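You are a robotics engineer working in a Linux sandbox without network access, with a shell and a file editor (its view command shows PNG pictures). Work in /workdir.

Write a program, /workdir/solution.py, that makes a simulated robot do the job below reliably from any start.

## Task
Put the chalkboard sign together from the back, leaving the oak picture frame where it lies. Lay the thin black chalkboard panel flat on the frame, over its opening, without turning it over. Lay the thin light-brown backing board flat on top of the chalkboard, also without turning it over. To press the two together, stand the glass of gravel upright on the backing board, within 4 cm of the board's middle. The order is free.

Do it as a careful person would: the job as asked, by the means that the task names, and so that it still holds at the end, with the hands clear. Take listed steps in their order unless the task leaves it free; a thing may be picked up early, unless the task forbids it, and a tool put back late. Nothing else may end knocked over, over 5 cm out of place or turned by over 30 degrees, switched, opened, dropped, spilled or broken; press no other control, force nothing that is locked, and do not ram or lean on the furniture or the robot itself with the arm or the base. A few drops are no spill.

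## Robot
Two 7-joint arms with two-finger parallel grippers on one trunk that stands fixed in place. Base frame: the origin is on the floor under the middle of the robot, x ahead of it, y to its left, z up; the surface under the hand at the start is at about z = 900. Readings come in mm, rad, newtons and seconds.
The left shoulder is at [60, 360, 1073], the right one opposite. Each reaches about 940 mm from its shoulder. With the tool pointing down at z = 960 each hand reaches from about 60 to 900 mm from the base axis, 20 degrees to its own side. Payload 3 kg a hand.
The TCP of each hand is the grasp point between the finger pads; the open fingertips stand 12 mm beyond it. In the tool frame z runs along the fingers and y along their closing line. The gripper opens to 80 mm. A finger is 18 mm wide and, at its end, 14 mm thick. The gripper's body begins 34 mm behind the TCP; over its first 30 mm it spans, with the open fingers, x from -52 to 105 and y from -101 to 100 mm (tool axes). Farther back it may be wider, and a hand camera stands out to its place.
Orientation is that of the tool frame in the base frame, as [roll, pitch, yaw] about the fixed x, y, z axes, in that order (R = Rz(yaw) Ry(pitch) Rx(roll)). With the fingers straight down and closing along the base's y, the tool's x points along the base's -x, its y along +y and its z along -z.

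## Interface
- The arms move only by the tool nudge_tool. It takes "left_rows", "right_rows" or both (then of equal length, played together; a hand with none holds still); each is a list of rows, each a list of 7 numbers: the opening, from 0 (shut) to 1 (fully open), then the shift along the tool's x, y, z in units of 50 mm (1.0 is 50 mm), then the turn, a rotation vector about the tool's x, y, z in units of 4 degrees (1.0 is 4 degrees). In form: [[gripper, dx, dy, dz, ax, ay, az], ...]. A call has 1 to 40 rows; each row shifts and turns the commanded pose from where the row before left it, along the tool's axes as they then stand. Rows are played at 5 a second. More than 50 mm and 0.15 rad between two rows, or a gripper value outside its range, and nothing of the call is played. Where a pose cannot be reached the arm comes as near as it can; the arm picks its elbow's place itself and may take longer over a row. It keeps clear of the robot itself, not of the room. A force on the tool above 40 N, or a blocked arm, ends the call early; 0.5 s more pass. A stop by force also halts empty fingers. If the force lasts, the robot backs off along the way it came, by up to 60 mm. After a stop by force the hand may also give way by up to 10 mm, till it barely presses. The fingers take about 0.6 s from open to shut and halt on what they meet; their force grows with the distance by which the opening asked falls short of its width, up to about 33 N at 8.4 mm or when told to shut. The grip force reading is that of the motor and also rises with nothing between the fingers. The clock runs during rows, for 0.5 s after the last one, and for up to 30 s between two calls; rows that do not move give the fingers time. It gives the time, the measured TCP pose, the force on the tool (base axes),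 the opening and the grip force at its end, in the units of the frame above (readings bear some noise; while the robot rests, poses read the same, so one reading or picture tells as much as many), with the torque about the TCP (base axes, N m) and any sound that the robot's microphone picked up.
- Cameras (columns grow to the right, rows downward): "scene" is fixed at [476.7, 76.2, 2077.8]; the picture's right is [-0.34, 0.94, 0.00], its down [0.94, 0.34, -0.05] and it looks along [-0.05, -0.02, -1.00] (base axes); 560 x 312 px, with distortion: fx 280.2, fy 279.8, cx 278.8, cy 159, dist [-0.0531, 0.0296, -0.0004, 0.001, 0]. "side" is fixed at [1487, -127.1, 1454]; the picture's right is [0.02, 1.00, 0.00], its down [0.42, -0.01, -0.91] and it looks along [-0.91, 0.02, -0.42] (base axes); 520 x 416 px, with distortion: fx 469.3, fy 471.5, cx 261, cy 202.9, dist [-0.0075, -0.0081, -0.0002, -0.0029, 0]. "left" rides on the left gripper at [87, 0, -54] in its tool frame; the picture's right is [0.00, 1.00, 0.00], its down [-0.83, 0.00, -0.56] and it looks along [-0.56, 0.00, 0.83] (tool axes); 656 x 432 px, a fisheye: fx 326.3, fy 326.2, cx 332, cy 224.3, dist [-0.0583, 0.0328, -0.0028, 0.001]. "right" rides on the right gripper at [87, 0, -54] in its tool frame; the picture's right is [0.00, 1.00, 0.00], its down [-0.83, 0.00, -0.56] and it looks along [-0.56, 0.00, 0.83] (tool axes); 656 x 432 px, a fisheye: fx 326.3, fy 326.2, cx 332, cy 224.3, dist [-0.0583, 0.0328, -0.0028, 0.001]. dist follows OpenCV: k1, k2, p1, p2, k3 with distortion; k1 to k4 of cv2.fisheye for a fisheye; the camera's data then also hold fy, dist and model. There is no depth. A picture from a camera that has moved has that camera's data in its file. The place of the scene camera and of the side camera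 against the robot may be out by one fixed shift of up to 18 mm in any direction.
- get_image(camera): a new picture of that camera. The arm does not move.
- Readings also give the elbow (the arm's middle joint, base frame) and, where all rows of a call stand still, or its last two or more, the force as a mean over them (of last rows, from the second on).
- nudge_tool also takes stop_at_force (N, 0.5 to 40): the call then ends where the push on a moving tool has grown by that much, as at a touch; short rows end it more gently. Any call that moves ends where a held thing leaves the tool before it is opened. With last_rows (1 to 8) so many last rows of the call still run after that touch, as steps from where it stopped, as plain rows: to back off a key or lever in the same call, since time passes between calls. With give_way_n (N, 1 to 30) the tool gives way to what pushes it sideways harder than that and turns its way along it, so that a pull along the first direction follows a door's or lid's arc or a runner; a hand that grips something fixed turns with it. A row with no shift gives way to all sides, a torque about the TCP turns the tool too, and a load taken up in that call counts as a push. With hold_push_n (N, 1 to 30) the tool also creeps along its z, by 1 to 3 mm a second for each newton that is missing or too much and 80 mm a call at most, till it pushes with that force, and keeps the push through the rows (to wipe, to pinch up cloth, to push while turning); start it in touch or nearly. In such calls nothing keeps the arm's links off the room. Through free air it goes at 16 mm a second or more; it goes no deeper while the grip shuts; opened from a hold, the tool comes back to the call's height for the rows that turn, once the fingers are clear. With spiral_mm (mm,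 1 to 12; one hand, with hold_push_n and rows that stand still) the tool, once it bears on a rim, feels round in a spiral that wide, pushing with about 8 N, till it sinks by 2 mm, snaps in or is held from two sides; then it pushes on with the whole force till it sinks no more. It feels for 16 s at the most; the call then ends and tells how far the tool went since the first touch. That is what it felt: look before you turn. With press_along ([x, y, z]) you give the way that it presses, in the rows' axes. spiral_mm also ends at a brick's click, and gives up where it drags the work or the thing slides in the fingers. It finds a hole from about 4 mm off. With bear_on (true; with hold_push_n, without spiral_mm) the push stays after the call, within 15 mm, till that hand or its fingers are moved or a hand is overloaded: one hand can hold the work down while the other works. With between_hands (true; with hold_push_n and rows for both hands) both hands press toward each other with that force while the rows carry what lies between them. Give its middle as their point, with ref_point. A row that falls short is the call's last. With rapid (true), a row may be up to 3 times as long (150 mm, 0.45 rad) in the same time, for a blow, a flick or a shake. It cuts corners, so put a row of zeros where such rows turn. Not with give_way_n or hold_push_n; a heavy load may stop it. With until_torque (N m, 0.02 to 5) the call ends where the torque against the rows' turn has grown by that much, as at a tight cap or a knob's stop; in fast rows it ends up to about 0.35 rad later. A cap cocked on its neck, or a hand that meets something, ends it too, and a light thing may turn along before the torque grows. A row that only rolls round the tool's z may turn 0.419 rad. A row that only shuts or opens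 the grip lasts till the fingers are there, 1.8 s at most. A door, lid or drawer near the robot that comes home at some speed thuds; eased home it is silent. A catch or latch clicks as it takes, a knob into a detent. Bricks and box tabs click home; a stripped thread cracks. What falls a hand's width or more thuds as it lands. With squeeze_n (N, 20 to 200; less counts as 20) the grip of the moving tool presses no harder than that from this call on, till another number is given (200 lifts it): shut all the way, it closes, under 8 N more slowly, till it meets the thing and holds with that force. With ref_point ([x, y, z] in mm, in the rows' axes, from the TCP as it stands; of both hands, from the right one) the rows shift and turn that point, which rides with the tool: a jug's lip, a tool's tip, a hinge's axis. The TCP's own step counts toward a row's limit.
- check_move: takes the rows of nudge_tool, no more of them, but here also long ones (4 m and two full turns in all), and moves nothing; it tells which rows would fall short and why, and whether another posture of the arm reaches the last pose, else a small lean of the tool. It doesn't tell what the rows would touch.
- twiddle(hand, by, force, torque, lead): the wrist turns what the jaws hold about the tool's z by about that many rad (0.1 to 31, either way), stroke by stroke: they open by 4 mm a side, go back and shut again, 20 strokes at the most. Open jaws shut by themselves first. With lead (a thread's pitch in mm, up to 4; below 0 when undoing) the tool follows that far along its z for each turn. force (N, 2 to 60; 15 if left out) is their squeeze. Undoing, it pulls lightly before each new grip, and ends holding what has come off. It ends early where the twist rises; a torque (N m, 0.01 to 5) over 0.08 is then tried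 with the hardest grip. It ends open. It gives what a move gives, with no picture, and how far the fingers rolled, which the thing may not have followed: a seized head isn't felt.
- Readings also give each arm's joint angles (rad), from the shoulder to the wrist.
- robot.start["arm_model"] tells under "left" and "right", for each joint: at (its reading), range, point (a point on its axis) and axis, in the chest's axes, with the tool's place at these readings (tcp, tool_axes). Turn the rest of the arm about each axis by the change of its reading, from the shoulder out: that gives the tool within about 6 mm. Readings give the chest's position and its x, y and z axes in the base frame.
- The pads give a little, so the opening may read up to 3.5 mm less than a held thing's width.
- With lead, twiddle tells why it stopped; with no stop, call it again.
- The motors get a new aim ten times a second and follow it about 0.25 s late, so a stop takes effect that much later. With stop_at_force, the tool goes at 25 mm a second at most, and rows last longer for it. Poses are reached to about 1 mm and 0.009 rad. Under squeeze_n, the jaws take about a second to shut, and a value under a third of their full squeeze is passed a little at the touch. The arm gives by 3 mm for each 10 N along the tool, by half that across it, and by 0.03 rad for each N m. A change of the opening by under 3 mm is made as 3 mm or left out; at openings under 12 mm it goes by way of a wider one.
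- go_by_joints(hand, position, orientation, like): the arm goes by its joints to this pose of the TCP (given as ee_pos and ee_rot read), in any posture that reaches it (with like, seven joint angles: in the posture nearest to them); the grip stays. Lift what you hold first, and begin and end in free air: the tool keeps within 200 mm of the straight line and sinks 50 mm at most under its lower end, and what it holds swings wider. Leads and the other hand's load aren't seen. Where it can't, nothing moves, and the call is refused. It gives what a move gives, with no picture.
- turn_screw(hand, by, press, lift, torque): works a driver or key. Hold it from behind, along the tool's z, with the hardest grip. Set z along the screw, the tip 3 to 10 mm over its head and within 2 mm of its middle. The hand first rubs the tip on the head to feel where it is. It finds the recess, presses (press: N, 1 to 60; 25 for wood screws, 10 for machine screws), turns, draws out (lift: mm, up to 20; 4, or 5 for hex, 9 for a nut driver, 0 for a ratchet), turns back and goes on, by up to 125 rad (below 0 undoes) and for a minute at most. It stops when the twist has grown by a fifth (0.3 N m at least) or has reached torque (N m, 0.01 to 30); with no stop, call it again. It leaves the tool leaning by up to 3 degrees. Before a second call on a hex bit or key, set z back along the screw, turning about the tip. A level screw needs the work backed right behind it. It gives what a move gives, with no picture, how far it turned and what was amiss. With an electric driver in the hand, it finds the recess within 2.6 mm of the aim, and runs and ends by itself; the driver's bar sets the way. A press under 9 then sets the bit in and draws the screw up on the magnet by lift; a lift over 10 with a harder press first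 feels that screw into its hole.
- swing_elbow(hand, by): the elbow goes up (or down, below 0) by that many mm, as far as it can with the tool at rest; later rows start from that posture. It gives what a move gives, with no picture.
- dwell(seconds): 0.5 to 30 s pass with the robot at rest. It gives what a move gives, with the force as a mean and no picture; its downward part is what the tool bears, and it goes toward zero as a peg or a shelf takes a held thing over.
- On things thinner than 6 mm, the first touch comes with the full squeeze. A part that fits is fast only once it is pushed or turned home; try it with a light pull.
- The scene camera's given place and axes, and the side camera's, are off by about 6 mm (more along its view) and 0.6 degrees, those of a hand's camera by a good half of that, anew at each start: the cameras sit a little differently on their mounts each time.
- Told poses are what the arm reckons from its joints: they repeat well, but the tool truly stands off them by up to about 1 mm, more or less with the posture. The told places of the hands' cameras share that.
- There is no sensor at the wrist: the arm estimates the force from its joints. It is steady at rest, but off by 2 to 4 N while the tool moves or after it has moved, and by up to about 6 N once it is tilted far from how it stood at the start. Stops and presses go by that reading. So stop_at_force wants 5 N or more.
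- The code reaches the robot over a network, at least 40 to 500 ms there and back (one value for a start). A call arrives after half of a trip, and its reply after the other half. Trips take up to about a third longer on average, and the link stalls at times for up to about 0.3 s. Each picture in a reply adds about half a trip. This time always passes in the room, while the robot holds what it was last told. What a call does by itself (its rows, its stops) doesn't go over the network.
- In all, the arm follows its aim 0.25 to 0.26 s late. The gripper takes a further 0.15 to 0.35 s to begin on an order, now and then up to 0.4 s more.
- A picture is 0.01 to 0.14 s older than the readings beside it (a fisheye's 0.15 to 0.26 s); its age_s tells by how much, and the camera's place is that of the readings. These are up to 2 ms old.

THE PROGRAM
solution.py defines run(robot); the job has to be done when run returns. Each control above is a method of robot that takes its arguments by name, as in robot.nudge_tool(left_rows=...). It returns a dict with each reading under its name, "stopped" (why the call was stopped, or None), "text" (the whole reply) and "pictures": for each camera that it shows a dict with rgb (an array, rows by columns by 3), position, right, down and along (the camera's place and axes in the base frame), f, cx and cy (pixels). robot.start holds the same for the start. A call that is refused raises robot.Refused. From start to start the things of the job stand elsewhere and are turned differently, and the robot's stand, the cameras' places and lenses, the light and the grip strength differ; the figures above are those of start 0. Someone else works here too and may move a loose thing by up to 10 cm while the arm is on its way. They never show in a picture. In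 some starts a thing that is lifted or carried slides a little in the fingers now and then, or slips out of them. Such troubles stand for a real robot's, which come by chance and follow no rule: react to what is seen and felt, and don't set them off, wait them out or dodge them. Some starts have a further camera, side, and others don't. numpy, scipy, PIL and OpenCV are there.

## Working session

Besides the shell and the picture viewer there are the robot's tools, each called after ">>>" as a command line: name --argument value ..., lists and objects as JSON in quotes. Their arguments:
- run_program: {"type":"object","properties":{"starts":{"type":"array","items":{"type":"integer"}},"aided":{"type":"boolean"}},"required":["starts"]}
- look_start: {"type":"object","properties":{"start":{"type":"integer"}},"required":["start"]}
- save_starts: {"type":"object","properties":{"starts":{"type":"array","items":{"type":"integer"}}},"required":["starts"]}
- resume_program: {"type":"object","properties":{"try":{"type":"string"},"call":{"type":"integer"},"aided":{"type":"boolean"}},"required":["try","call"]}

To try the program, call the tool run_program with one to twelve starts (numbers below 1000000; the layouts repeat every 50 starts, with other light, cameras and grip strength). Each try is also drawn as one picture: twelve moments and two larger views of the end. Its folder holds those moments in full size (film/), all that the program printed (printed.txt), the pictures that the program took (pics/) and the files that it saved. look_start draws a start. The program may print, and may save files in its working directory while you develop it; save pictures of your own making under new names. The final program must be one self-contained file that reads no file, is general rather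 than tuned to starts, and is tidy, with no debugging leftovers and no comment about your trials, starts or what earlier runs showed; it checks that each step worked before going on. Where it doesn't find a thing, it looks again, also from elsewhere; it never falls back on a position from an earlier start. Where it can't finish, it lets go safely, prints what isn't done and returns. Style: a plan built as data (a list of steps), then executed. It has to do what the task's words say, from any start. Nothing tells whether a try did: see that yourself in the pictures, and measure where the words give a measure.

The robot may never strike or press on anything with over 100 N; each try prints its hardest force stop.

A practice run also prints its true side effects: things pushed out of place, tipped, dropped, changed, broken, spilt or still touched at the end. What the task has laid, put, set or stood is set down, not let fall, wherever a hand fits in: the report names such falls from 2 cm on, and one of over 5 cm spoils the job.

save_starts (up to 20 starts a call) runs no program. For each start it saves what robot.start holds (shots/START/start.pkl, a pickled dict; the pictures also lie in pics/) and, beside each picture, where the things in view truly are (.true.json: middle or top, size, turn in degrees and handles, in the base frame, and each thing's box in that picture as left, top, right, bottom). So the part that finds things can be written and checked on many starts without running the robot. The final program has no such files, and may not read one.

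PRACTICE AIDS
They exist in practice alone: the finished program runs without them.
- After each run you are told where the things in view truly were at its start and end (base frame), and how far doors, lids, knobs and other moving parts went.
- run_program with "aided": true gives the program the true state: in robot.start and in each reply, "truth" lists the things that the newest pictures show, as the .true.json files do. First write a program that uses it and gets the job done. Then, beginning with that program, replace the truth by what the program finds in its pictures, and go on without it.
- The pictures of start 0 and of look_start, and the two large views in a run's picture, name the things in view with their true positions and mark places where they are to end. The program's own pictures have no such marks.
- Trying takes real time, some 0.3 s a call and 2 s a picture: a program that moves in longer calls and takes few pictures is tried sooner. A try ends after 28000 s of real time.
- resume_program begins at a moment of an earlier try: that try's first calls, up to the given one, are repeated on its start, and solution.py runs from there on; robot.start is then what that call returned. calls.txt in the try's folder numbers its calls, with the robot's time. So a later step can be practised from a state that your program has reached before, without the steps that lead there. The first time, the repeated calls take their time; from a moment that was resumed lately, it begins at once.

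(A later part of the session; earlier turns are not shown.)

```bash
cd /workdir; cat src/b_vision.py
```

```text
# ---------------------------------------------------------------- seeing

# Colours are (log green, log red/green, log green/blue): middle and spread.
TABLE_COLOUR = np.array([4.65, 0.39, 0.38])
COLOURS = {
    'chalkboard': ((4.35, 0.13, 0.08), (0.75, 0.12, 0.10)),
    'backing board': ((4.90, 0.14, 0.22), (0.75, 0.11, 0.10)),
    'gravel': ((4.70, 0.06, 0.07), (1.10, 0.14, 0.14)),
}
EDGE_WEIGHTS = np.array([1.0, 2.0, 2.0])


def likeness(colour, name):
    middle, spread = COLOURS[name]
    return np.exp(-0.5 * (((colour - middle) / spread) ** 4).sum(-1))


def saturation(colour):
    return colour[..., 1] + colour[..., 2]


def ramp(values, low, high):
    return np.clip((values - low) / (high - low), 0, 1)


def ground(x_range, y_range, z, step):
    x, y = np.meshgrid(np.arange(*x_range, step), np.arange(*y_range, step), indexing='ij')
    return np.stack([x, y, np.full(x.shape, z)], -1).astype(float)


class View:
    """A hand camera's picture that can be read at points of the room."""

    def __init__(self, picture, mount, cast):
        self.picture = picture
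        axes = np.column_stack([picture[name] for name in ('right', 'down', 'along')])
        self.camera = Pose(np.array(picture['position'], float), axes) @ mount
        red, green, blue = np.log(cv2.GaussianBlur(picture['rgb'].astype('f4'), (0, 0), 0.6) + 6).transpose(2, 0, 1)
        self.colour = (np.dstack([green, red - green, green - blue]) - cast).astype('f4')
        self.dark_lines = cv2.GaussianBlur(green, (0, 0), 2) - green
        self.grain = cv2.GaussianBlur(np.abs(self.dark_lines), (0, 0), 1.5)

    def read(self, points, layer=None):
        """The layer (the colour if none is given) at these points, and which of them are in sight."""
        picture = self.picture
        x, y, z = np.moveaxis(self.camera.inverse().place(points), -1, 0)
        radius = np.hypot(x, y) + 1e-9
        angle = np.arctan2(radius, z)
        scale = angle * np.polyval([*picture['dist'][::-1], 1], angle ** 2) / radius
        u, v = picture['f'] * x * scale + picture['cx'], picture['fy'] * y * scale + picture['cy']
        on_fingers = (y * scale > 0.235) & (np.abs(x * scale) > 0.27) | (y * scale > 0.55)
        seen = (angle < 1.0) & (u > 1) & (u < self.colour.shape[1] - 2) & (v > 1) & ~on_fingers
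        values = cv2.remap(self.colour if layer is None else layer, u.astype('f4'), v.astype('f4'),
                           cv2.INTER_CUBIC, borderMode=cv2.BORDER_REPLICATE)
        return values, seen

    def colour_cast(self):
        """How far this camera's table colour is from the usual one."""
        colour, seen = self.read(ground((420, 900), (-600, 600), TABLE_Z, 10))
        wood = colour[seen & (saturation(colour) > 0.45)]
        return np.median(wood, 0) - TABLE_COLOUR if len(wood) > 100 else np.zeros(3)


@dataclass
class Sighting:
    pose: Pose
    view: View
    edge: np.ndarray        # the points of its outline that were seen


def match_rectangle(grid, evidence, half, bands):
    """The pose where the evidence best fits bands (from, to, weight) round a rectangle's outline."""
    step = grid[1, 0, 0] - grid[0, 0, 0]
    reach = int((np.hypot(*half) + 40) / step)
    x, y = np.mgrid[-reach:reach + 1, -reach:reach + 1] * step
    best, found = -np.inf, None
    for yaw in rad(np.arange(-90, 90, 3)):
        cos, sin = np.cos(yaw), np.sin(yaw)
        outside = np.maximum(np.abs(x * cos + y * sin) - half[0], np.abs(y * cos - x * sin) - half[1])
        masks = [((outside > low) & (outside <= high), weight) for low, high, weight in bands]
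        kernel = sum(mask * weight / mask.sum() for mask, weight in masks).astype('f4')
        score = cv2.filter2D(evidence.astype('f4'), -1, kernel, borderType=cv2.BORDER_CONSTANT)
        if score.max() > best:
            best, found = score.max(), flat(*grid[np.unravel_index(score.argmax(), score.shape)], yaw)
    return found


def fit_outline(view, pose, half, edge_strength, reach, drop=lambda normal, distance: 0):
    """Moves a rectangle within its plane onto the edges in the picture; None if they aren't there."""
    offsets = np.arange(-reach - 16, reach + 16.1, 0.5)
    strengths, slopes, feet, normals = [], [], [], []
    for normal, direction, distance, length in sides_of(pose, half):
        along = np.linspace(12 - length, length - 12, 120)
        points = (pose.p - UP * drop(normal, distance) + along[:, None, None] * direction
                  + (distance + offsets)[:, None] * normal)
        colour, seen = view.read(points)
        colour, seen = colour.reshape(30, 4, -1, 3).mean(1), seen.reshape(30, 4, -1).all(1)
        strengths.append(edge_strength(colour) * seen)
        for place in along.reshape(30, 4).mean(1):
            slopes.append([*(normal @ pose.R)[:2], -place, 1])
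            feet.append(pose.p + distance * normal + place * direction)
            normals.append(normal)
    strength, slopes = np.concatenate(strengths), np.array(slopes)
    rows = np.arange(len(slopes))

    def strength_at(shifts, source):
        return map_coordinates(source, np.broadcast_arrays(rows[:, None], (shifts - offsets[0]) * 2), order=1)

    votes = gaussian_filter1d(np.minimum(strength, 1), 3, axis=1)
    shifts, best, fit = np.arange(-reach, reach + 0.1), -1, None
    for yaw in np.linspace(-1, 1, 2 * reach + 1) * reach / 220:
        vote = strength_at(slopes[:, :2].sum(1)[:, None] * shifts + slopes[:, 2:3] * yaw, votes)
        along_x, along_y = (np.abs(slopes[:, k]) @ vote for k in (0, 1))
        if along_x.max() + along_y.max() > best:
            best = along_x.max() + along_y.max()
            fit = np.array([shifts[along_x.argmax()], shifts[along_y.argmax()], yaw, 0])
    for window in (4, 3, 2):
        tried = (slopes @ fit)[:, None] + np.arange(-window, window + 0.01, 0.1)
        values = strength_at(tried, strength)
        peak = values.argmax(1)
        edge = tried[rows, peak]
        weight = np.minimum(values.max(1), 1) * (peak > 0) * (peak < values.shape[1] - 1)
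        for _ in range(4):
            trust = weight / (1 + ((edge - slopes @ fit) / (0.4 * window)) ** 2)
            normal_matrix = slopes.T @ (slopes * trust[:, None]) + np.diag([0.01, 0.01, 100, 2])
            fit = np.linalg.solve(normal_matrix, slopes.T @ (trust * edge))
    good = (weight > 0.4) & (np.abs(edge - slopes @ fit) < 1.5)
    support = good.reshape(4, 30).mean(1)
    if DEBUG: DEBUG.append((support.round(2), fit.round(3)))
    if support.mean() < 0.33 or min(support[0::2].sum(), support[1::2].sum()) < 0.4:
        return None
    return Sighting(pose @ flat(fit[0], fit[1], 0, fit[2]), view, (feet + edge[:, None] * normals)[good])


def fit_panel(view, name, guess, reach=12):
    def edge_strength(colour):
        change = np.linalg.norm(gaussian_filter1d(colour, 2, axis=1, order=1) * EDGE_WEIGHTS, axis=-1)
        inside = np.roll(likeness(colour, name), 9, axis=1) * np.roll(ramp(change, 0.022, 0.008), 12, axis=1)
        return change / 0.025 * gaussian_filter1d(inside, 3, axis=1)

    return fit_outline(view, guess, PANEL_HALF, edge_strength, reach)


def fit_frame(view, guess, reach=8):
    def edge_strength(colour):
        change = gaussian_filter1d(colour, 2.5, axis=1, order=1)
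        wood = np.roll(ramp(saturation(colour), 0.65, 0.9), 8, axis=1)
        return (-saturation(change) + 0.3 * change[..., 0]).clip(0) / 0.022 * gaussian_filter1d(wood, 3, axis=1)

    def drop(normal, distance):
        wall_in_sight = (view.camera.p - guess.p) @ normal > distance
        return FRAME_SHOULDER_Z - TABLE_Z if wall_in_sight else 0

    return fit_outline(view, guess.raised_to(FRAME_SHOULDER_Z), np.array(FRAME_HALF) - 1.5, edge_strength, reach, drop)


def find_panel(view, name, z):
    grid = ground((160, 960), (-900, 900), z, 5)
    colour, seen = view.read(grid)
    plain = ramp(view.read(grid, view.grain)[0], 0.08, 0.04)
    evidence = (likeness(colour, name) * plain - 0.4) * seen
    return fit_panel(view, name, match_rectangle(grid, evidence, PANEL_HALF, [(-200, -5, 1), (3, 25, -1)]))


def find_frame(view):
    grid = ground((160, 960), (-600, 600), LEDGE_Z, 5)
    seen = view.read(grid)[1]
    evidence = (ramp(view.read(grid, view.grain)[0], 0.02, 0.12) - 0.2) * seen
    rebate = [(-44, -30, 1), (-30, -4, 0.3), (8, 30, -0.3), (-90, -56, -1)]
    return fit_frame(view, match_rectangle(grid, evidence, FRAME_HALF, rebate))


def find_table_edge(view, frame):
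    """The x of the table's near edge, from where the wood begins beside the frame."""
    grid = ground((150, 560), (-900, 900), TABLE_Z, 2)
    colour, seen = view.read(grid)
    wood = cv2.erode(((saturation(colour) > 0.42) & seen).astype('u1'), np.ones((6, 1)), anchor=(0, 0))
    first, columns = wood.argmax(0), np.arange(grid.shape[1])
    starts = grid[first, columns]
    beside = Block(frame, FRAME_HALF).distance(starts) > 45
    x = starts[(first > 4) & seen[first - 5, columns] & beside, 0]
    if len(x) < 60:
        return None
    return float(np.median(x[x < np.sort(x)[30] + 8]))


def ring_mean(values, step, inner, outer):
    reach = int(outer / step) + 1
    radius = np.hypot(*np.mgrid[-reach:reach + 1, -reach:reach + 1]) * step
    ring = ramp(radius, inner - step, inner) * ramp(radius, outer + step, outer)
    return cv2.filter2D(values.astype('f4'), -1, (ring / ring.sum()).astype('f4'), borderType=cv2.BORDER_CONSTANT)


def find_glass(view, foot_z):
    """The middle of the foot of an upright glass: a dark ring above a heap of grey stones."""
    def rim_score(grid, step):
        dark, seen = view.read(grid, view.dark_lines)
        return ring_mean(np.tanh(dark / 0.06) * seen, step, GLASS_RADIUS - 0.5, GLASS_RADIUS + 0.5)

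    grid = ground((260, 1120), (-640, 640), foot_z + GLASS_HEIGHT, 2)
    heap = grid - UP * 60
    colour, seen = view.read(heap)
    stones = likeness(colour, 'gravel') * ramp(view.read(heap, view.grain)[0], 0.02, 0.045) * seen
    score = rim_score(grid, 2) * (ring_mean(stones, 2, 0, 22) - ring_mean(stones, 2, 46, 60)).clip(0)
    x, y, z = grid[np.unravel_index(score.argmax(), score.shape)]
    if DEBUG: o = score.copy(); o[np.linalg.norm(grid - (x, y, z), axis=-1) < 30] = 0; DEBUG.append((score.max(), o.max()))
    if score.max() < 0.28:
        return None
    grid = ground((x - 45, x + 45), (y - 45, y + 45), z, 0.5)
    score = rim_score(grid, 0.5) * (np.linalg.norm(grid - (x, y, z), axis=-1) < 5)
    return at_height(grid[np.unravel_index(score.argmax(), score.shape)], foot_z)


def find_glue_gun(views):
    """Points that fill the purple glue gun, the one tall thing about, carved out from several views."""
    points = []
    for z in np.arange(TABLE_Z + GLUE_GUN_HEIGHT, TABLE_Z, -12):
        grid = ground((300, 1100), (-300, 700), z, 10)
        purple, bare = 0, False
        for view in views:
            colour, seen = view.read(grid)
            purple += seen & (colour[..., 2] < -0.13) & (colour[..., 1] > 0.06)
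            bare |= seen & (colour[..., 1] > 0.2) & (colour[..., 2] > 0.18)
        points.append(grid[(purple >= 2) & ~bare])
    return np.vstack(points)


def find_clutter(view, edge, known):
    """Points on the small things that lie about on the table, the known blocks left out."""
    grid = ground((edge + 25, edge + 420), (-880, 880), TABLE_Z + 10, 8)
    grain, seen = view.read(grid, view.grain)
    busy = seen & (grain > 0.07) & np.all([block.distance(grid) > 35 for block in known], 0)
    return grid[cv2.morphologyEx(busy.astype('u1'), cv2.MORPH_OPEN, np.ones((2, 2))) > 0]


def mount_error(sightings):
    """How the camera sits off its told place, from views of one panel; None if they disagree."""
    first = sightings[0].pose
    prior = np.array([3, 3, 3, rad(0.35), rad(0.35), rad(0.35), 1e3, 1e3, 1e3, 1])

    def mount(values):
        return Pose(values[:3], Rotation.from_rotvec(values[3:6]).as_matrix())

    def misses(values):
        panel, result = first @ flat(values[6], values[7], 0, values[8]), []
        for sighting in sightings:
            told = sighting.view.camera
            camera = told @ mount(values)
            rays = told.inverse().place(sighting.edge) @ camera.R.T
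            height = camera.p[2] - first.p[2]
            local = panel.inverse().place(camera.p - rays * height / rays[:, 2:])
            result.append((np.abs(local[:, :2]) - PANEL_HALF).max(1) - values[9] * height / 500)
        return np.concatenate(result)

    values = least_squares(lambda v: np.append(misses(v) / 1.2, v / prior), np.zeros(10), loss='soft_l1').x
    if DEBUG: DEBUG.append((np.abs(misses(values)).mean(), values))
    return mount(values) if np.abs(misses(values)).mean() < 0.8 and np.abs(values / prior).max() < 4 else None
```

```bash
cd /workdir; cat src/c_robot.py
```

```text
# ---------------------------------------------------------------- the robot

CAMERA_PLACE = np.array([87.0, 0.0, -54.0])
CAMERA_SIGHT = np.array([-0.41, 0.0, 0.91])        # middle of what the fingers leave in view
SHOULDER = np.array([60.0, 360.0, 1073.0])

# Balls (x, y, z, radius) in the tool frame that fill the gripper's body, its camera and the wrist.
HAND_BALLS = np.array(
    [(x, y, z, 10) for x, y, z in product(np.linspace(-42, 42, 4), np.linspace(-91, 91, 7), (-44, -72, -100))]
    + [(x, y, z, 20) for x, y, z in product((60, 85), (-20, 20), (-54, -85))]
    + [(0, 0, z, 52) for z in (-120, -160, -205, -240)] + [(x, 0, -130, 35) for x in (-45, 45)])


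def mirrored(hand, x, y, z):
    return np.array([x, SIDE[hand] * y, z], float)


def pointing(azimuth, pitch):
    """Tool axes with the fingers closing level, `pitch` below the horizon, the camera underneath."""
    return axes_from(heading(azimuth) * np.cos(pitch) - UP * np.sin(pitch), heading(azimuth + np.pi / 2))


def level_hand(hand, point, direction):
    """The tool lying on its side, one finger above the other."""
    return Pose(np.asarray(point, float), axes_from(direction, -SIDE[hand] * UP))


def eye(place, target, yaw=0.0):
    """The tool's pose that puts its camera at a place, looking at a target."""
    R = axes_from(target - place, heading(yaw + np.pi / 2)) @ axes_from(CAMERA_SIGHT, np.array([0, 1, 0])).T
    return Pose(place - R @ CAMERA_PLACE, R)


class Arm:
    """Foresees the postures that an arm takes along a way."""

    def __init__(self, model, chest, side):
        self.side = side
        self.home = np.array(model['at'])
        self.low, self.high = np.array(model['range']).T
        self.points = np.array(model['point']) + chest
        self.axes = np.array([unit(axis) for axis in model['axis']])
        self.crosses = np.array([np.cross(np.eye(3), axis) for axis in self.axes])
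        self.tool = Pose(np.array(model['tcp']) + chest,
                         Rotation.from_matrix(np.array(model['tool_axes']).T).as_matrix())

    def forward(self, angles):
        """The tool's pose, and a point and the direction of each joint's axis."""
        change = (angles - self.home)[:, None, None]
        turns = np.eye(3) + np.sin(change) * self.crosses + (1 - np.cos(change)) * (self.crosses @ self.crosses)
        R, shift, points, axes = np.eye(3), np.zeros(3), np.empty((7, 3)), np.empty((7, 3))
        for j in range(7):
            points[j], axes[j] = R @ self.points[j] + shift, R @ self.axes[j]
            R = R @ turns[j]
            shift = points[j] - R @ self.points[j]
        return Pose(shift, R) @ self.tool, points, axes

    def follow(self, angles, poses):
        """The posture at each pose in turn, or None if one is out of reach."""
        postures = []
        for goal in poses:
            for _ in range(12):
                tool, points, axes = self.forward(angles)
                error = np.append((goal.p - tool.p) / 300, Rotation.from_matrix(goal.R @ tool.R.T).as_rotvec())
                if np.linalg.norm(error) < 0.003:
                    break
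                jacobian = np.hstack([np.cross(axes, tool.p - points) / 300, axes])
                angles = angles + jacobian @ np.linalg.solve(jacobian.T @ jacobian + 4e-4 * np.eye(6), error)
                angles = angles.clip(self.low + 0.06, self.high - 0.06)
            else:
                return None
            postures.append(angles)
        return postures

    def posture_for(self, *way):
        """The posture at the end of a way from the arm's starting pose, or None."""
        postures = self.follow(self.home, steps_between(self.tool, way, 60, 0.3))
        return postures and postures[-1]

    def balls(self, angles):
        """Balls (x, y, z, radius) that fill the arm from above its shoulder to the gripper's body."""
        tool, points, axes = self.forward(angles)
        wrist, back, inward = points[4], self.side * axes[4], -self.side * axes[5]
        links = ([(*(points[1] + share * (points[2] - points[1])), 68) for share in (0.5, 0.85)]
                 + [(*(points[3] + offset * axes[3]), 66) for offset in (-50, 50)]
                 + [(*(wrist + offset * back), 60) for offset in (250, 320, 384)]
                 + [(*(wrist + offset * back + 75 * inward), 52) for offset in (0, 60, 120, 180)]
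                 + [(*(wrist + offset * inward), 54) for offset in (-30, 20)])
        return np.vstack([links, np.column_stack([tool.place(HAND_BALLS[:, :3]), HAND_BALLS[:, 3]])])


class Rig:
    """The robot's controls in terms of poses."""

    def __init__(self, robot):
        self.robot = robot
        self.reply = robot.start
        chest = np.array(robot.start['chest position'])
        self.arms = {hand: Arm(robot.start['arm_model'][hand], chest, side) for hand, side in SIDE.items()}
        self.opening = {hand: 1.0 for hand in SIDE}

    def pose(self, hand):
        return Pose(np.array(self.reply[hand + '_ee_pos'], float),
                    Rotation.from_euler('xyz', self.reply[hand + '_ee_rot']).as_matrix())

    def angles(self, hand):
        return np.array(self.reply[hand + '_joint angles'], float)

    def width(self, hand):
        return self.reply[hand + '_gripper_width']

    def picture(self, hand):
        return self.robot.get_image(camera=hand)['pictures'][hand]

    def rows(self, hand, way, step, angle):
        poses = [self.pose(hand)] + steps_between(self.pose(hand), way, step, angle)
        moves = [before.inverse() @ after for before, after in zip(poses, poses[1:])]
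        return [[self.opening[hand], *(move.p / 50), *(Rotation.from_matrix(move.R).as_rotvec() / rad(4))]
                for move in moves]

    def play(self, rows, **options):
        """Plays each hand's rows and tells why they were stopped, if they were."""
        count = max(map(len, rows.values()))
        for first in range(0, count, 40):
            batch = {}
            for hand, own in rows.items():
                padded = own + [[self.opening[hand]] + [0] * 6] * (count - len(own))
                batch[hand + '_rows'] = np.array(padded[first:first + 40], float).tolist()
            self.reply = self.robot.nudge_tool(**batch, **options)
            if self.reply['stopped']:
                return self.reply['stopped']
        return None

    def move(self, hand, way, step=40, angle=0.11, **options):
        """Moves along the way, which has to be free."""
        self.move_all({hand: way}, step, angle, **options)

    def move_all(self, ways, step=40, angle=0.11, **options):
        stopped = self.play({hand: self.rows(hand, way, step, angle) for hand, way in ways.items()}, **options)
        if stopped:
            raise Setback(f'a move was stopped: {stopped}')
        for hand, way in ways.items():
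            if np.linalg.norm(self.pose(hand).p - way[-1].p) > 12:
                raise Setback(f'the {hand} hand fell short of its aim')

    def feel(self, hand, goal, step=3, force=5):
        """Creeps toward the goal and tells whether something was touched on the way."""
        return bool(self.play({hand: self.rows(hand, [goal], step, 0.05)}, stop_at_force=force))

    def set_fingers(self, hand, opening, rows=1, **options):
        shares = np.linspace(self.opening[hand], opening, rows + 1)[1:]
        self.opening[hand] = opening
        self.play({hand: [[share] + [0] * 6 for share in [*shares, opening, opening, opening]]}, **options)

    def jump(self, hand, pose, like):
        """Goes through free air, joint by joint, into a given posture."""
        self.reply = self.robot.go_by_joints(hand=hand, position=pose.p.tolist(), like=like.tolist(),
                                             orientation=Rotation.from_matrix(pose.R).as_euler('xyz').tolist())
```

```bash
cd /workdir; cat src/d_plan.py
```

```text
# ---------------------------------------------------------------- planning

CARRY_Z = 1060.0            # a level hand's body clears the frame from here
GRIP_DEPTH = 12.0           # of the TCP inside a panel's edge
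PANEL_GRIP_Z = TABLE_Z + 2.5
LAY_RISE = 85.0             # of a panel's held edge when its far edge comes down
HOVER = 22.0
RESTING_Z = {'chalkboard': LEDGE_Z + PANEL_THICK, 'backing board': LEDGE_Z + 2 * PANEL_THICK}
STRAIGHT_DOWN = pointing(0, np.pi / 2)
LEAN_BACK = pointing(0, rad(115))
CARRY_STATIONS = ([(40, 80)], [(40, 80), (-10, 90)], [(40, 80), (0, 90), (-45, 50)],
                  [(40, 80), (0, 90), (-35, 65), (-60, 25)], [(40, 80), (0, 100), (-35, 85)])

PANEL_POINTS = np.array([(x, y, 0) for x, y in product(*(np.linspace(-h, h, 8) for h in PANEL_HALF))])
GLASS_POINTS = np.array([GLASS_RADIUS * heading(a) + UP * z for a in rad(np.arange(0, 360, 30)) for z in (0, 50, 100)])


@dataclass
class Edge:
    """The edge of a panel by which it is taken."""
    index: int              # which of sides_of()
    offset: float = 0.0     # of the grip from the edge's middle, along the edge

    def of(self, panel):
        return sides_of(panel, PANEL_HALF)[self.index]


def outer_edge(hand, panel):
    """The edge that faces away from the robot's middle and a little toward the robot."""
    facing = heading(SIDE[hand] * rad(108))
    return Edge(int(np.argmax([normal @ facing for normal, *_ in sides_of(panel, PANEL_HALF)])))


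def skew_of(hand, panel):
    """How far the outer edge is turned toward the robot."""
    return SIDE[hand] * bearing(outer_edge(hand, panel).of(panel)[0]) - np.pi / 2


def edge_grip(hand, panel, edge):
    normal, direction, distance, _ = edge.of(panel)
    point = panel.p + (distance - GRIP_DEPTH) * normal + edge.offset * direction
    return level_hand(hand, at_height(point, PANEL_GRIP_Z), -normal)


def corner_grip(hand, panel, slant):
    """At the near end of the outer edge, the fingers turned by `slant` from that edge's normal."""
    normal, direction, distance, length = outer_edge(hand, panel).of(panel)
    near = SIDE[hand] * direction
    point = panel.p + (distance - 12) * normal + (length - 15) * near
    return level_hand(hand, at_height(point, PANEL_GRIP_Z), -normal * np.cos(slant) - near * np.sin(slant))


def flank_pose(hand):
    """Halfway between pointing down over the table and lying level beside it."""
    lean = turn(UP, SIDE[hand] * rad(20)) @ turn((1, 0, 0), -SIDE[hand] * rad(45))
    return Pose(mirrored(hand, 360, 620, 1130), lean @ STRAIGHT_DOWN)


def round_shoulder(hand, radius, place, direction):
    """A level hand with its wrist on a circle round the shoulder; degrees outward from ahead, and inward."""
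    wrist = mirrored(hand, *SHOULDER) + radius * heading(SIDE[hand] * rad(place))
    direction = heading(-SIDE[hand] * rad(direction))
    return level_hand(hand, at_height(wrist + 210 * direction, CARRY_Z), direction)


def resting_pose(hand, frame, edge, name):
    """The panel in the rebate, its held edge on the side that the hand can reach."""
    poses = [flat(*frame.p[:2], RESTING_Z[name], frame.yaw + half_turn) for half_turn in (0, np.pi)]
    return max(poses, key=lambda pose: edge.of(pose)[0] @ heading(SIDE[hand] * rad(130)))


def propped_pose(rest, edge):
    """The panel with its far edge on the ledge, just short of the wall, and its held edge raised."""
    normal, direction, distance, _ = edge.of(rest)
    return rest.turned(rest.p - distance * normal, direction, -np.arcsin(LAY_RISE / 2 / distance)).shifted(1.5 * normal)


def release_way(tool, rest, edge):
    """From the opened hand on: lowers the held edge on the lower finger, then draws that finger away."""
    normal, direction, distance, _ = edge.of(rest)
    hinge = rest.p - distance * normal + direction * ((tool.p - rest.p) @ direction)

    def finger_at(reach, height, inside, pitch):
        R = turn(direction, np.arcsin(-tool.R[2, 2]) - rad(pitch)) @ tool.R
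        lower = -R[:, 1] * np.sign(R[2, 1])
        tip = hinge + normal * reach + UP * (height - PANEL_THICK) + inside * R[:, 2]
        return Pose(tip - OPENING / 2 * lower - FINGERTIP * R[:, 2], R)

    length = 2 * distance
    lowering = [finger_at(np.sqrt(length ** 2 - height ** 2) - 2, height, inside, pitch)
                for height, inside, pitch in ((41, 16, 30), (28, 10, 48))]
    leaving = [finger_at(length + back, height, 0, 48) for back, height in ((-1, 16.5), (6, 13), (20, 18))]
    return lowering + leaving


class Planner:
    """Knows where things stand and finds ways for the hands among them."""

    def __init__(self, rig):
        self.rig = rig
        self.edge = None
        self.solids = {f'{hand} column': Block(flat(*mirrored(hand, *SHOULDER), 0), (0, 0), 88) for hand in SIDE}
        self.solids['table'] = Block(flat(1240, 0, TABLE_Z, 0), (1000, 2000), 6)

    def note_table(self, edge):
        self.edge = edge
        self.solids['table'] = Block(flat(edge + 1000, 0, TABLE_Z, 0), (1000, 2000), 7)

    def note_frame(self, frame):
        self.frame = frame
        self.solids['frame'] = Block(frame.raised_to(FRAME_SHOULDER_Z + 4), FRAME_HALF, 4)
        self.solids['rebate'] = Block(frame.raised_to(FRAME_TOP_Z), np.add(PANEL_HALF, 14), 3)

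    def note_panel(self, name, pose):
        self.solids[name] = Block(pose, PANEL_HALF, 4)

    def note_glass(self, foot):
        self.glass = foot
        self.solids['glass'] = Block(flat(*foot[:2], foot[2] + GLASS_HEIGHT - 6, 0), (24, 24), 22)

    def clear(self, balls, without):
        """Whether balls (step, ball, 4) keep off the solids, or at least come no nearer than they begin."""
        for name, solid in self.solids.items():
            if name not in without:
                gaps = (solid.distance(balls[..., :3]) - balls[..., 3]).min(1)
                if gaps.min() < min(0, gaps[0] - 1):
                    if DEBUG: DEBUG.append(f'{name} {gaps.min():.0f}')
                    return False
        return True

    def slides_clear(self, name, panel, goal):
        """Whether a panel can slide over the table to the goal."""
        points = np.array([pose.place(PANEL_POINTS) for pose in [panel] + steps_between(panel, [goal], 15, 0.08)])
        return self.clear(np.insert(points, 3, 3, axis=-1), ('table', name))

    def walk(self, hand, way, start=None, opening=None, load=None, without=()):
        """The posture at the end of a way, or None if the way is out of reach or blocked.

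        The fingers count if their opening is given; `load` holds points of a carried thing, in tool axes.
        """
        arm, other = self.rig.arms[hand], OTHER[hand]
        start = self.rig.angles(hand) if start is None else start
        poses = [arm.forward(start)[0]]
        poses += steps_between(poses[0], way, 30, 0.14)
        postures = arm.follow(start, poses)
        if postures is None:
            if DEBUG: DEBUG.append('reach')
            return None
        balls = np.array([arm.balls(angles) for angles in postures])
        if opening is not None:
            spread = opening * OPENING / 2
            fingers = [(0, side * (spread + out), z) for side in (-1, 1) for out, z in ((7, 3), (10, -12), (16, -26))]
            balls = np.hstack([balls, [np.insert(pose.place(fingers), 3, 10, axis=1) for pose in poses]])
        if not self.clear(balls, (*without, hand + ' column')):
            return None
        if load is not None:
            carried = np.array([np.insert(pose.place(load), 3, 1, axis=1) for pose in poses])
            if not self.clear(carried, without):
                return None
            balls = np.hstack([balls, carried])
        others = self.rig.arms[other].balls(self.rig.angles(other))
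        gaps = np.array([(cdist(step[:, :3], others[:, :3]) - step[:, 3:] - others[:, 3]).min() for step in balls])
        if DEBUG and gaps.min() < min(25, gaps[0] - 1): DEBUG.append('other arm')
        return postures[-1] if gaps.min() >= min(25, gaps[0] - 1) else None

    def route(self, hand, goal, opening=1.0, start=None):
        """A free way for the empty hand to the goal and the posture there, or (None, None)."""
        here = self.rig.pose(hand) if start is None else self.rig.arms[hand].forward(start)[0]
        high, flank = Pose(mirrored(hand, 440, 400, 1230), STRAIGHT_DOWN), flank_pose(hand)
        for vias, height in product(([], [flank], [high], [flank, high], [high, flank]), (1030, 1150)):
            rise, sink = ([pose.raised_to(height)] if pose.p[2] < height - 5 else [] for pose in (here, goal))
            way = rise + vias + sink + [goal]
            posture = self.walk(hand, way, start, opening)
            if posture is not None:
                return way, posture
        return None, None

    # ---- panels

    def carry_way(self, hand, name, hold, edge, rest, start):
        """From a lifted panel round the shoulder to where it hovers, propped, over the frame.

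        `hold` is the tool's pose on the panel. There is no way unless the panel can be laid at its end.
        """
        propped = propped_pose(rest, edge) @ hold
        above = Pose(at_height(propped.p, CARRY_Z), (rest @ hold).R)
        load = hold.inverse().place(PANEL_POINTS)
        for radius, stations in product((350, 320, 400), CARRY_STATIONS):
            way = [round_shoulder(hand, radius, *station) for station in stations] + [above, propped.shifted(UP * HOVER)]
            posture = self.walk(hand, way, start, 0, load, (name,))
            if posture is not None:
                laying = [propped, *release_way(propped, rest, edge)]
                return way if self.walk(hand, laying, posture, without=(name, 'chalkboard')) is not None else None
        return None

    def edge_to_take(self, hand, name, panel):
        """The outer edge, gripped as near to its middle as leaves the hand room to lay the panel."""
        start = self.rig.arms[hand].posture_for(flank_pose(hand), round_shoulder(hand, 400, 80, 58))
        for offset in (0, 25, -25, 50, 75, -50, 95):
            edge = replace(outer_edge(hand, panel), offset=SIDE[hand] * offset)
            hold = panel.inverse() @ edge_grip(hand, panel, edge)
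            if self.carry_way(hand, name, hold, edge, resting_pose(hand, self.frame, edge, name), start):
                return edge
        return None

    def pickup(self, hand, name, panel, edge):
        """The way to just before a grip on the panel, if it can be lifted and carried off from there."""
        grip = edge_grip(hand, panel, edge)
        if self.hand_on_table(grip):
            return None
        way, posture = self.route(hand, grip.backed(50), 0.4)
        if way:
            posture = self.walk(hand, [grip, grip.raised_to(CARRY_Z)], posture, 0.4, without=(name,))
        rest = resting_pose(hand, self.frame, edge, name)
        return way if posture is not None and self.carry_way(hand, name, panel.inverse() @ grip, edge, rest, posture) \
            else None

    def hand_on_table(self, grip):
        """Whether a level hand at the table's height would foul its edge."""
        corners = grip.place([(x, 0, z) for x, z in ((-52, -34), (52, -34), (-10, 12), (10, 12))])
        return corners[:, 0].max() > self.edge - 9

    def pickup_spots(self, hand, name, panel, edge):
        """Places at the table's edge where the hand could take the panel, the nearest first."""
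        spots = []
        for skew, inside, shift in product((28, 34, 40, 46, 52), (46, 38), range(-120, 181, 15)):
            yaw = panel.yaw + SIDE[hand] * (rad(skew) - skew_of(hand, panel))
            spot = flat(self.edge + inside, panel.p[1] + SIDE[hand] * shift, panel.p[2], yaw)
            roomy = all(self.slides_clear(name, spot.shifted(UP * 200), spot.shifted(np.array(play)))
                        for play in ((6, -12, 0), (6, 12, 0)))
            if roomy and not self.hand_on_table(edge_grip(hand, spot, edge).shifted(np.array([5, 0, 0]))):
                spots.append((skew + 0.12 * abs(shift - 30) + 0.8 * (46 - inside), spot))
        return [spot for _, spot in sorted(spots, key=lambda entry: entry[0])]

    def turning(self, hand, name, panel, spot):
        """The way to a grip on the panel's corner, that grip, and where it goes to bring the panel to the spot."""
        for slant in rad(np.array([30, 20, 40, 10, 0])):
            grip = corner_grip(hand, panel, slant)
            goal = spot @ panel.inverse() @ grip
            if self.hand_on_table(grip) or self.hand_on_table(goal):
                continue
            way, posture = self.route(hand, grip.backed(50), 0.4)
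            if way and self.walk(hand, [grip, goal, goal.backed(50)], posture, 0.4, without=(name,)) is not None \
                    and self.slides_clear(name, panel, spot):
                return way, grip, goal
        return None

    def dragging(self, hand, name, panel, spot):
        """Shift and turn that bring the panel's near outer corner well over the table's edge."""
        wanted = np.clip(rad(14) - skew_of(hand, panel), 0, rad(14))
        for share, sideways in product((1, 0.5, 0), (1, 0.5, 0)):
            goal = panel.turned(panel.p, UP, SIDE[hand] * wanted * share)
            corner = corner_grip(hand, goal, 0).p
            shift = np.array([max(self.edge - 62 - corner[0], self.edge + 50 - panel.p[0]),
                              sideways * (spot.p[1] - panel.p[1]), 0])
            if self.slides_clear(name, panel, goal.shifted(shift)):
                return shift, SIDE[hand] * wanted * share
        return None

    # ---- the glass

    def glass_grips(self, hand):
        """Grips round the glass just under its rim, the steep and straight ones first."""
        straight = bearing(self.glass - mirrored(hand, *SHOULDER))
        options = product((80, 65, 55, 45, 38), (0, 20, -20, 40, -40, 65, -65), (0, np.pi))
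        for pitch, swing, roll in sorted(options, key=lambda o: -o[0] + 0.3 * abs(o[1]) + 8 * o[2]):
            short = (90 - pitch) / 7
            depth = min(22, (31 - (GLASS_RADIUS + 1 - short) * np.cos(rad(pitch))) / np.sin(rad(pitch)))
            direction = heading(straight + rad(swing))
            point = self.glass + UP * (GLASS_HEIGHT - max(depth, 10)) - short * direction
            yield Pose(point, pointing(bearing(direction), rad(pitch)) @ turn(UP, roll)), direction

    def glass_way(self, hand, grip, direction, foot, start):
        """Carries the gripped glass low up to the frame, then over it to just above `foot`."""
        stand = flat(*self.glass, 0)
        hold = stand.inverse() @ grip
        load = hold.inverse().place(GLASS_POINTS)
        straight = wrap(bearing(foot - mirrored(hand, *SHOULDER)) - bearing(direction))
        line = self.glass + np.linspace(0, 1, 60)[:, None] * at_height(foot - self.glass, 0)
        last_low = line[max(0, np.argmax(self.solids['frame'].distance(line) < GLASS_RADIUS + 25) - 1)]
        for swing, stop, rise in product((0, straight / 2, straight), (last_low, self.glass), (18, 45, 90)):
            high = foot[2] + rise
            way = [flat(*self.glass + 18 * UP, 0), flat(*stop + 18 * UP, 0), flat(*stop[:2], high, 0),
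                   flat(*foot[:2], high, swing), flat(*foot + 12 * UP, swing)]
            way = [pose @ hold for pose in way]
            posture = self.walk(hand, way, start, None, load, ('glass',))
            if posture is not None and self.walk(hand, [way[-1].backed(90)], posture, without=('glass',)) is not None:
                return way
        return None

    def glass_pickup(self, hand, foot):
        """The way to a place before the glass, the grip and the direction in which the hand comes to it."""
        arm = self.rig.arms[hand]
        for grip, direction in self.glass_grips(hand):
            if np.linalg.norm(grip.backed(210).p - mirrored(hand, *SHOULDER)) > 810:
                continue
            before = grip.shifted(-62 * direction)
            for lift in (0, 25):
                way, posture = self.route(hand, before.shifted(UP * lift))
                if way:
                    posture = self.walk(hand, [grip.shifted(-36 * direction), grip], posture, 1, without=('glass',))
                if posture is not None and self.glass_way(hand, grip, direction, foot, posture):
                    return way, grip, direction
        return None
```

```bash
cd /workdir; cat dev/sim.py; echo -------; cat dev/e4.py; echo -------; cat dev/e8.py; echo ------; cat summ2.py; echo -----; cat mont.py
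```

```text
"""Offline planner check: a stand-in rig that follows ways with the arm model."""
import pickle,sys,time,collections
sys.path.insert(0,'.'); from summ2 import truth
DEBUG=[0]; exec(''.join(open(f'src/{n}.py').read() for n in('a_head','b_vision','c_robot','d_plan')))
np.set_printoptions(precision=0,suppress=True,linewidth=200)
class Fake(Rig):
    def __init__(s,st):
        class R: start=st
        Rig.__init__(s,R); s.q={h:s.arms[h].home.copy() for h in SIDE}
    def angles(s,h): return s.q[h]
    def pose(s,h): return s.arms[h].forward(s.q[h])[0]
    def go(s,h,way):
        r=s.arms[h].follow(s.q[h],steps_between(s.pose(h),way,30,0.14)); assert r,'reach'; s.q[h]=r[-1]
def why():
    c=collections.Counter(x.split()[0] for x in DEBUG[1:] if isinstance(x,str)); del DEBUG[1:]; return dict(c)
def world(s,rng=None):
    T=truth(s); st=pickle.load(open(f'shots/{s}/start.pkl','rb')); rig=Fake(st); P=Planner(rig)
    rag=T['cotton rag']['centre']; xe=round((rag[0]-307)/10)*10; y0=round((rag[1]+472)/10)*10
    f=lambda n,z:flat(*T[n]['centre'][:2],z,rad(T[n]['yaw']))
    P.note_table(xe); P.note_frame(f('oak picture frame',921)); P.note_glass(at_height(T['glass of gravel']['centre'],900))
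    g=flat(xe+433,y0+293,0,rad(-14))
    pts=[(x,y,z) for x in range(-115,110,10) for y in (-25,0,25) for z in range(1050,1117,11)]+[(x,y,z) for x in range(-105,10,10) for y in (-40,-20,0,20,40) for z in (912,930,945)]+[(x,y,z) for x in range(-80,-20,10) for y in (-20,0,20) for z in range(950,1050,12)]
    P.solids['gun']=Cloud(g.place(pts),22)
    cl=[(xe+240+48*np.cos(a),y0-695+48*np.sin(a),910) for a in np.arange(0,6.3,.2)]+[(xe+x,y0-751+y,910) for x in range(60,140,8) for y in (-20,0,10)]+[(xe+x+22*np.cos(a),y0+724+22*np.sin(a),910) for x in (155,258) for a in np.arange(0,6.3,.4)]+[(xe+265,y0-y,910) for y in range(385,590,10)]
    P.solids['clutter']=Cloud(np.array(cl),14)
    panels={'chalkboard':f('chalkboard panel',902),'backing board':f('backing board',902)}
    for n,p in panels.items(): P.note_panel(n,p)
    for h in SIDE: rig.go(h,[rig.pose(h).raised_to(1260),eye(mirrored(h,470,300,1420),mirrored(h,470,260,900))])
    return rig,P,panels
def panel_job(rig,P,h,name,panel):
    o=OTHER[h]; rig.go(o,[eye(mirrored(o,450,80,1400),mirrored(o,450,-200,900))]); log=[]
    for it in range(5):
        e=P.edge_to_take(h,name,panel)
        if e is None: return log+['NO LAY',why()]
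        rest=resting_pose(h,P.frame,e,name)
        why(); way=P.pickup(h,name,panel,e)
        if way:
            g=edge_grip(h,panel,e); rig.go(h,way+[g,g.raised_to(CARRY_Z)]); cw=P.carry_way(h,name,panel.inverse()@g,e,rest,rig.q[h]); rig.go(h,cw)
            log.append(f'pick s{e.offset*SIDE[h]} v{len(cw)-2}'); P.note_panel(name,rest)
            pr=cw[-1].shifted(-UP*HOVER); rig.go(h,[pr,*release_way(pr,rest,e)]); rig.go(o,[eye(mirrored(o,470,300,1420),mirrored(o,470,260,900))])
            way,_=P.route(h,eye(np.array([min(rest.p[0],500),rest.p[1]+SIDE[h]*60,1390]),rest.p))
            if not way: return log+['NO LOOK',why()]
            rig.go(h,way); way,_=P.route(h,Pose(at_height(rest.p,975),pointing(0,np.pi/2)))
            if not way: return log+['NO SEAT',why()]
            rig.go(h,way); way,_=P.route(h,eye(mirrored(h,470,300,1420),mirrored(h,470,260,900))); rig.go(h,way); return log
        w=why(); spot=None
        for sp in P.pickup_spots(h,name,panel,e)[:12]:
            P.note_panel(name,sp); ok=P.pickup(h,name,sp,e); P.note_panel(name,panel)
            if ok: spot=sp; break
        if spot is None: return log+['NO SPOT',why()]
        why(); t=P.turning(h,name,panel,spot)
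        if t:
            rig.go(h,t[0]+[t[1],t[2],t[2].backed(50)]); panel=spot; log.append(f'turn {np.degrees(skew_of(h,spot)):.0f} {spot.p[:2]}')
        else:
            w=why(); d=P.dragging(h,name,panel,spot)
            if d is None: return log+['NO DRAG',why()]
            way,_=P.route(h,Pose(at_height(panel.p+(35,0,0),975),LEAN_BACK))
            if not way: return log+['NO DRAG ROUTE',why()]
            rig.go(h,way+[way[-1].raised_to(915),way[-1].raised_to(915).shifted(d[0]).turned(way[-1].p+d[0],UP,2*d[1])])
            panel=panel.turned(panel.p,UP,d[1]).shifted(d[0]); log.append(f'drag {d[0][:2]} {np.degrees(d[1]):.0f}')
        P.note_panel(name,panel)
    return log+['LOOP',w]
def glass_job(rig,P):
    foot=at_height(P.frame.p,941)
    for h in sorted(SIDE,key=lambda h:np.linalg.norm(P.glass-mirrored(h,*SHOULDER))):
        r=P.glass_pickup(h,foot)
        if r: return h,'pitch %.0f swing %.0f flip %d'%(np.degrees(np.arcsin(-r[1].R[2,2])),np.degrees(bearing(r[2])-bearing(P.glass-mirrored(h,*SHOULDER))),r[1].R[2,0]>0),len(r[0])
    return 'NO GLASS',why()
if __name__=='__main__':
  for s in map(int,sys.argv[1:]):
    rig,P,panels=world(s); t0=time.time()
    a=panel_job(rig,P,'left','chalkboard',panels['chalkboard']); 
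    rig.q['left']=rig.arms['left'].posture_for(eye(mirrored('left',470,300,1420),mirrored('left',470,260,900)))
    b=panel_job(rig,P,'right','backing board',panels['backing board']); t1=time.time()
    for h in SIDE: rig.q[h]=rig.arms[h].posture_for(eye(mirrored(h,470,300,1420),mirrored(h,470,260,900)))
    why(); g=glass_job(rig,P)
    print(s,*a,'||',*b,'||',*g,'%.0f %.0f'%(t1-t0,time.time()-t1),flush=True)
-------
def run(robot):
    b=B(robot); h='left'; b.grip[h]=0
    def T(): 
        t=b.truth('chalkboard panel'); print('TRUTH',t['centre'],t['yaw'],t['tilt'],t['foot_top_z']); return np.array(t['centre']),np.radians(t['yaw'])
    c=np.array([410,2,0.]); u=np.array([0,-1.,0]); Z=np.array([0,0,1.]); L=334
    far=c+u*(L/2)+Z*937.5
    th=np.radians(15); R=side(h,90,15); p=far-(L-10)*R[:,2]
    b.move(h,[(p+[0,0,20],R)],step=15,ang=0.04); T()
    b.move(h,[(p,R)],step=5); T(); b.pic('side','s1')
    b.last=robot.nudge_tool(left_rows=[[g,0,0,0,0,0,0] for g in (.15,.3,.45,.6,.75,.9,1,1,1)]); b.grip[h]=1; b.show(h); T(); b.pic('side','s2'); b.pic('left','l2')
    def tool(tip,pitch):
        R=side(h,90,pitch); dn=R[:,1]*np.sign(-R[2,1]); return tip-40*dn-12*R[:,2],R
    def rest(height,inside,pitch):
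        e=far-u*np.sqrt(L*L-height**2)+Z*(height-1)
        return tool(e+inside*side(h,90,pitch)[:,2],pitch)
    b.move(h,[rest(40,16,30)],step=5,ang=0.04); T()
    b.move(h,[rest(27,10,48)],step=5,ang=0.04); T(); b.pic('side','s3'); b.pic('left','l3')
    b.move(h,[tool(c-u*(L/2)+Z*953.5,48)],step=3); T()
    b.move(h,[tool(c-u*(L/2+6)+Z*950,48)],step=3); T()
    b.move(h,[tool(c-u*(L/2+20)+Z*955,48)],step=3); T()
    b.move(h,[([480,0,1200],down())]); T(); b.pic('left','l4')
-------
DEBUG=[]
def run(robot):
    rig=Rig(robot); np.set_printoptions(precision=1,suppress=True)
    rig.move_all({h:[rig.pose(h).raised_to(1260),eye(mirrored(h,470,300,1420),mirrored(h,470,260,900))] for h in SIDE})
    for h,name in (('left','chalkboard panel'),('right','backing board')):
        def T():
            for c in (OTHER[h],'scene',h):
                for t in robot.get_image(camera=c)['truth']:
                    if t['name']==name: return flat(*t['centre'][:2],902,rad(t['yaw']))
        rig.move(h,[Pose(mirrored(h,440,400,1230),STRAIGHT_DOWN)])
        p=T()
        tests=[(10,2,-50,None,0),(10,2,50,6,0),(6,3,-50,6,0),(10,3,60,6,0),(10,1,-20,6,0),(10,1,20,6,0)] if h=='left' else [(10,2,50,4,0),(10,2,-50,10,0),(10,2,50,6,50),(10,3,-40,6,50),(10,0,0,6,30)]
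        for k,(r,n,tw,F,off) in enumerate(tests):
            tw=rad(tw); shift=mirrored(h,0,45 if k==0 else 0,0)
            if n==0: shift=np.array([-40.,0,0])
            R0=turn(UP,-tw/2+bearing(p.p-mirrored(h,*SHOULDER)))@pointing(0,rad(110))
            top=Pose(at_height(p.p+(off,0,0),945),R0)
            rig.move(h,[top]); rig.feel(h,top.raised_to(900),4); z=rig.pose(h).p[2]
            s0=rig.pose(h).shifted(UP*(-2.5 if F is None else 0)); N=max(8,n*10)
            way=[s0]+[Pose(s0.p+shift*u+r*(heading(2*np.pi*n*u)-(1,0,0)),turn(UP,tw*u)@s0.R) for u in np.arange(1,N+1)/N]
            o={} if F is None else dict(hold_push_n=F,press_along=(s0.R.T@-UP).tolist())
            st=rig.play({h:rig.rows(h,way,20,0.13)},**o); f=rig.reply[h+'_contact_force']; z1=rig.pose(h).p[2]
            rig.move(h,[rig.pose(h).raised_to(945)]); q=T()
            print(h,(r,n,round(np.degrees(tw)),F,off),'z %.1f %.1f'%(z,z1),f,'moved',(q.p-p.p)[:2],'asked',shift[:2],'turned %.0f'%np.degrees(wrap(q.yaw-p.yaw)),st); p=q
        rig.move(h,[Pose(mirrored(h,440,400,1230),STRAIGHT_DOWN),eye(mirrored(h,470,300,1420),mirrored(h,470,260,900))])
------
import json,glob,pickle
def truth(s):
    T={}
    for f in glob.glob(f'shots/{s}/pics/*.true.json'):
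        d=json.load(open(f))
        L=d if isinstance(d,list) else d.get('things',d)
        for t in L: T[t['name']]=t
    return T
if __name__=='__main__':
  for s in range(18,30):
    T=truth(s)
    f=lambda n:'(%4d,%4d,%4d)'%(T[n]['centre'][0],T[n]['centre'][1],T[n]['yaw']) if n in T else '?'
    g=T['cordless glue gun']['centre'] if 'cordless glue gun' in T else [433,293]
    st=pickle.load(open(f'shots/{s}/start.pkl','rb'))
    print('%2d xe %d y0 %3d'%(s,g[0]-433,g[1]-293),'C',f('chalkboard panel'),'F',f('oak picture frame'),'B',f('backing board'),'G',f('glass of gravel'),'side' in st['pictures'])
  print(list(truth(19)))
  print(truth(0)['glass of gravel'])
-----
import cv2,numpy as np,sys
def mont(files,cols,out,scale=1):
    ims=[cv2.imread(f) for f in files]
    h=max(i.shape[0] for i in ims);w=max(i.shape[1] for i in ims)
    rows=(len(ims)+cols-1)//cols
    M=np.zeros((rows*h,cols*w,3),np.uint8)
    for k,i in enumerate(ims):
        cv2.putText(i,files[k][-32:],(2,12),0,0.4,(0,255,255),1)
        M[k//cols*h:k//cols*h+i.shape[0],k%cols*w:k%cols*w+i.shape[1]]=i
    if scale!=1: M=cv2.resize(M,None,fx=scale,fy=scale,interpolation=cv2.INTER_CUBIC if scale>1 else cv2.INTER_AREA)
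    cv2.imwrite(out,M)
if __name__=='__main__':
    mont(sys.argv[4:],int(sys.argv[2]),sys.argv[1],float(sys.argv[3]))
```

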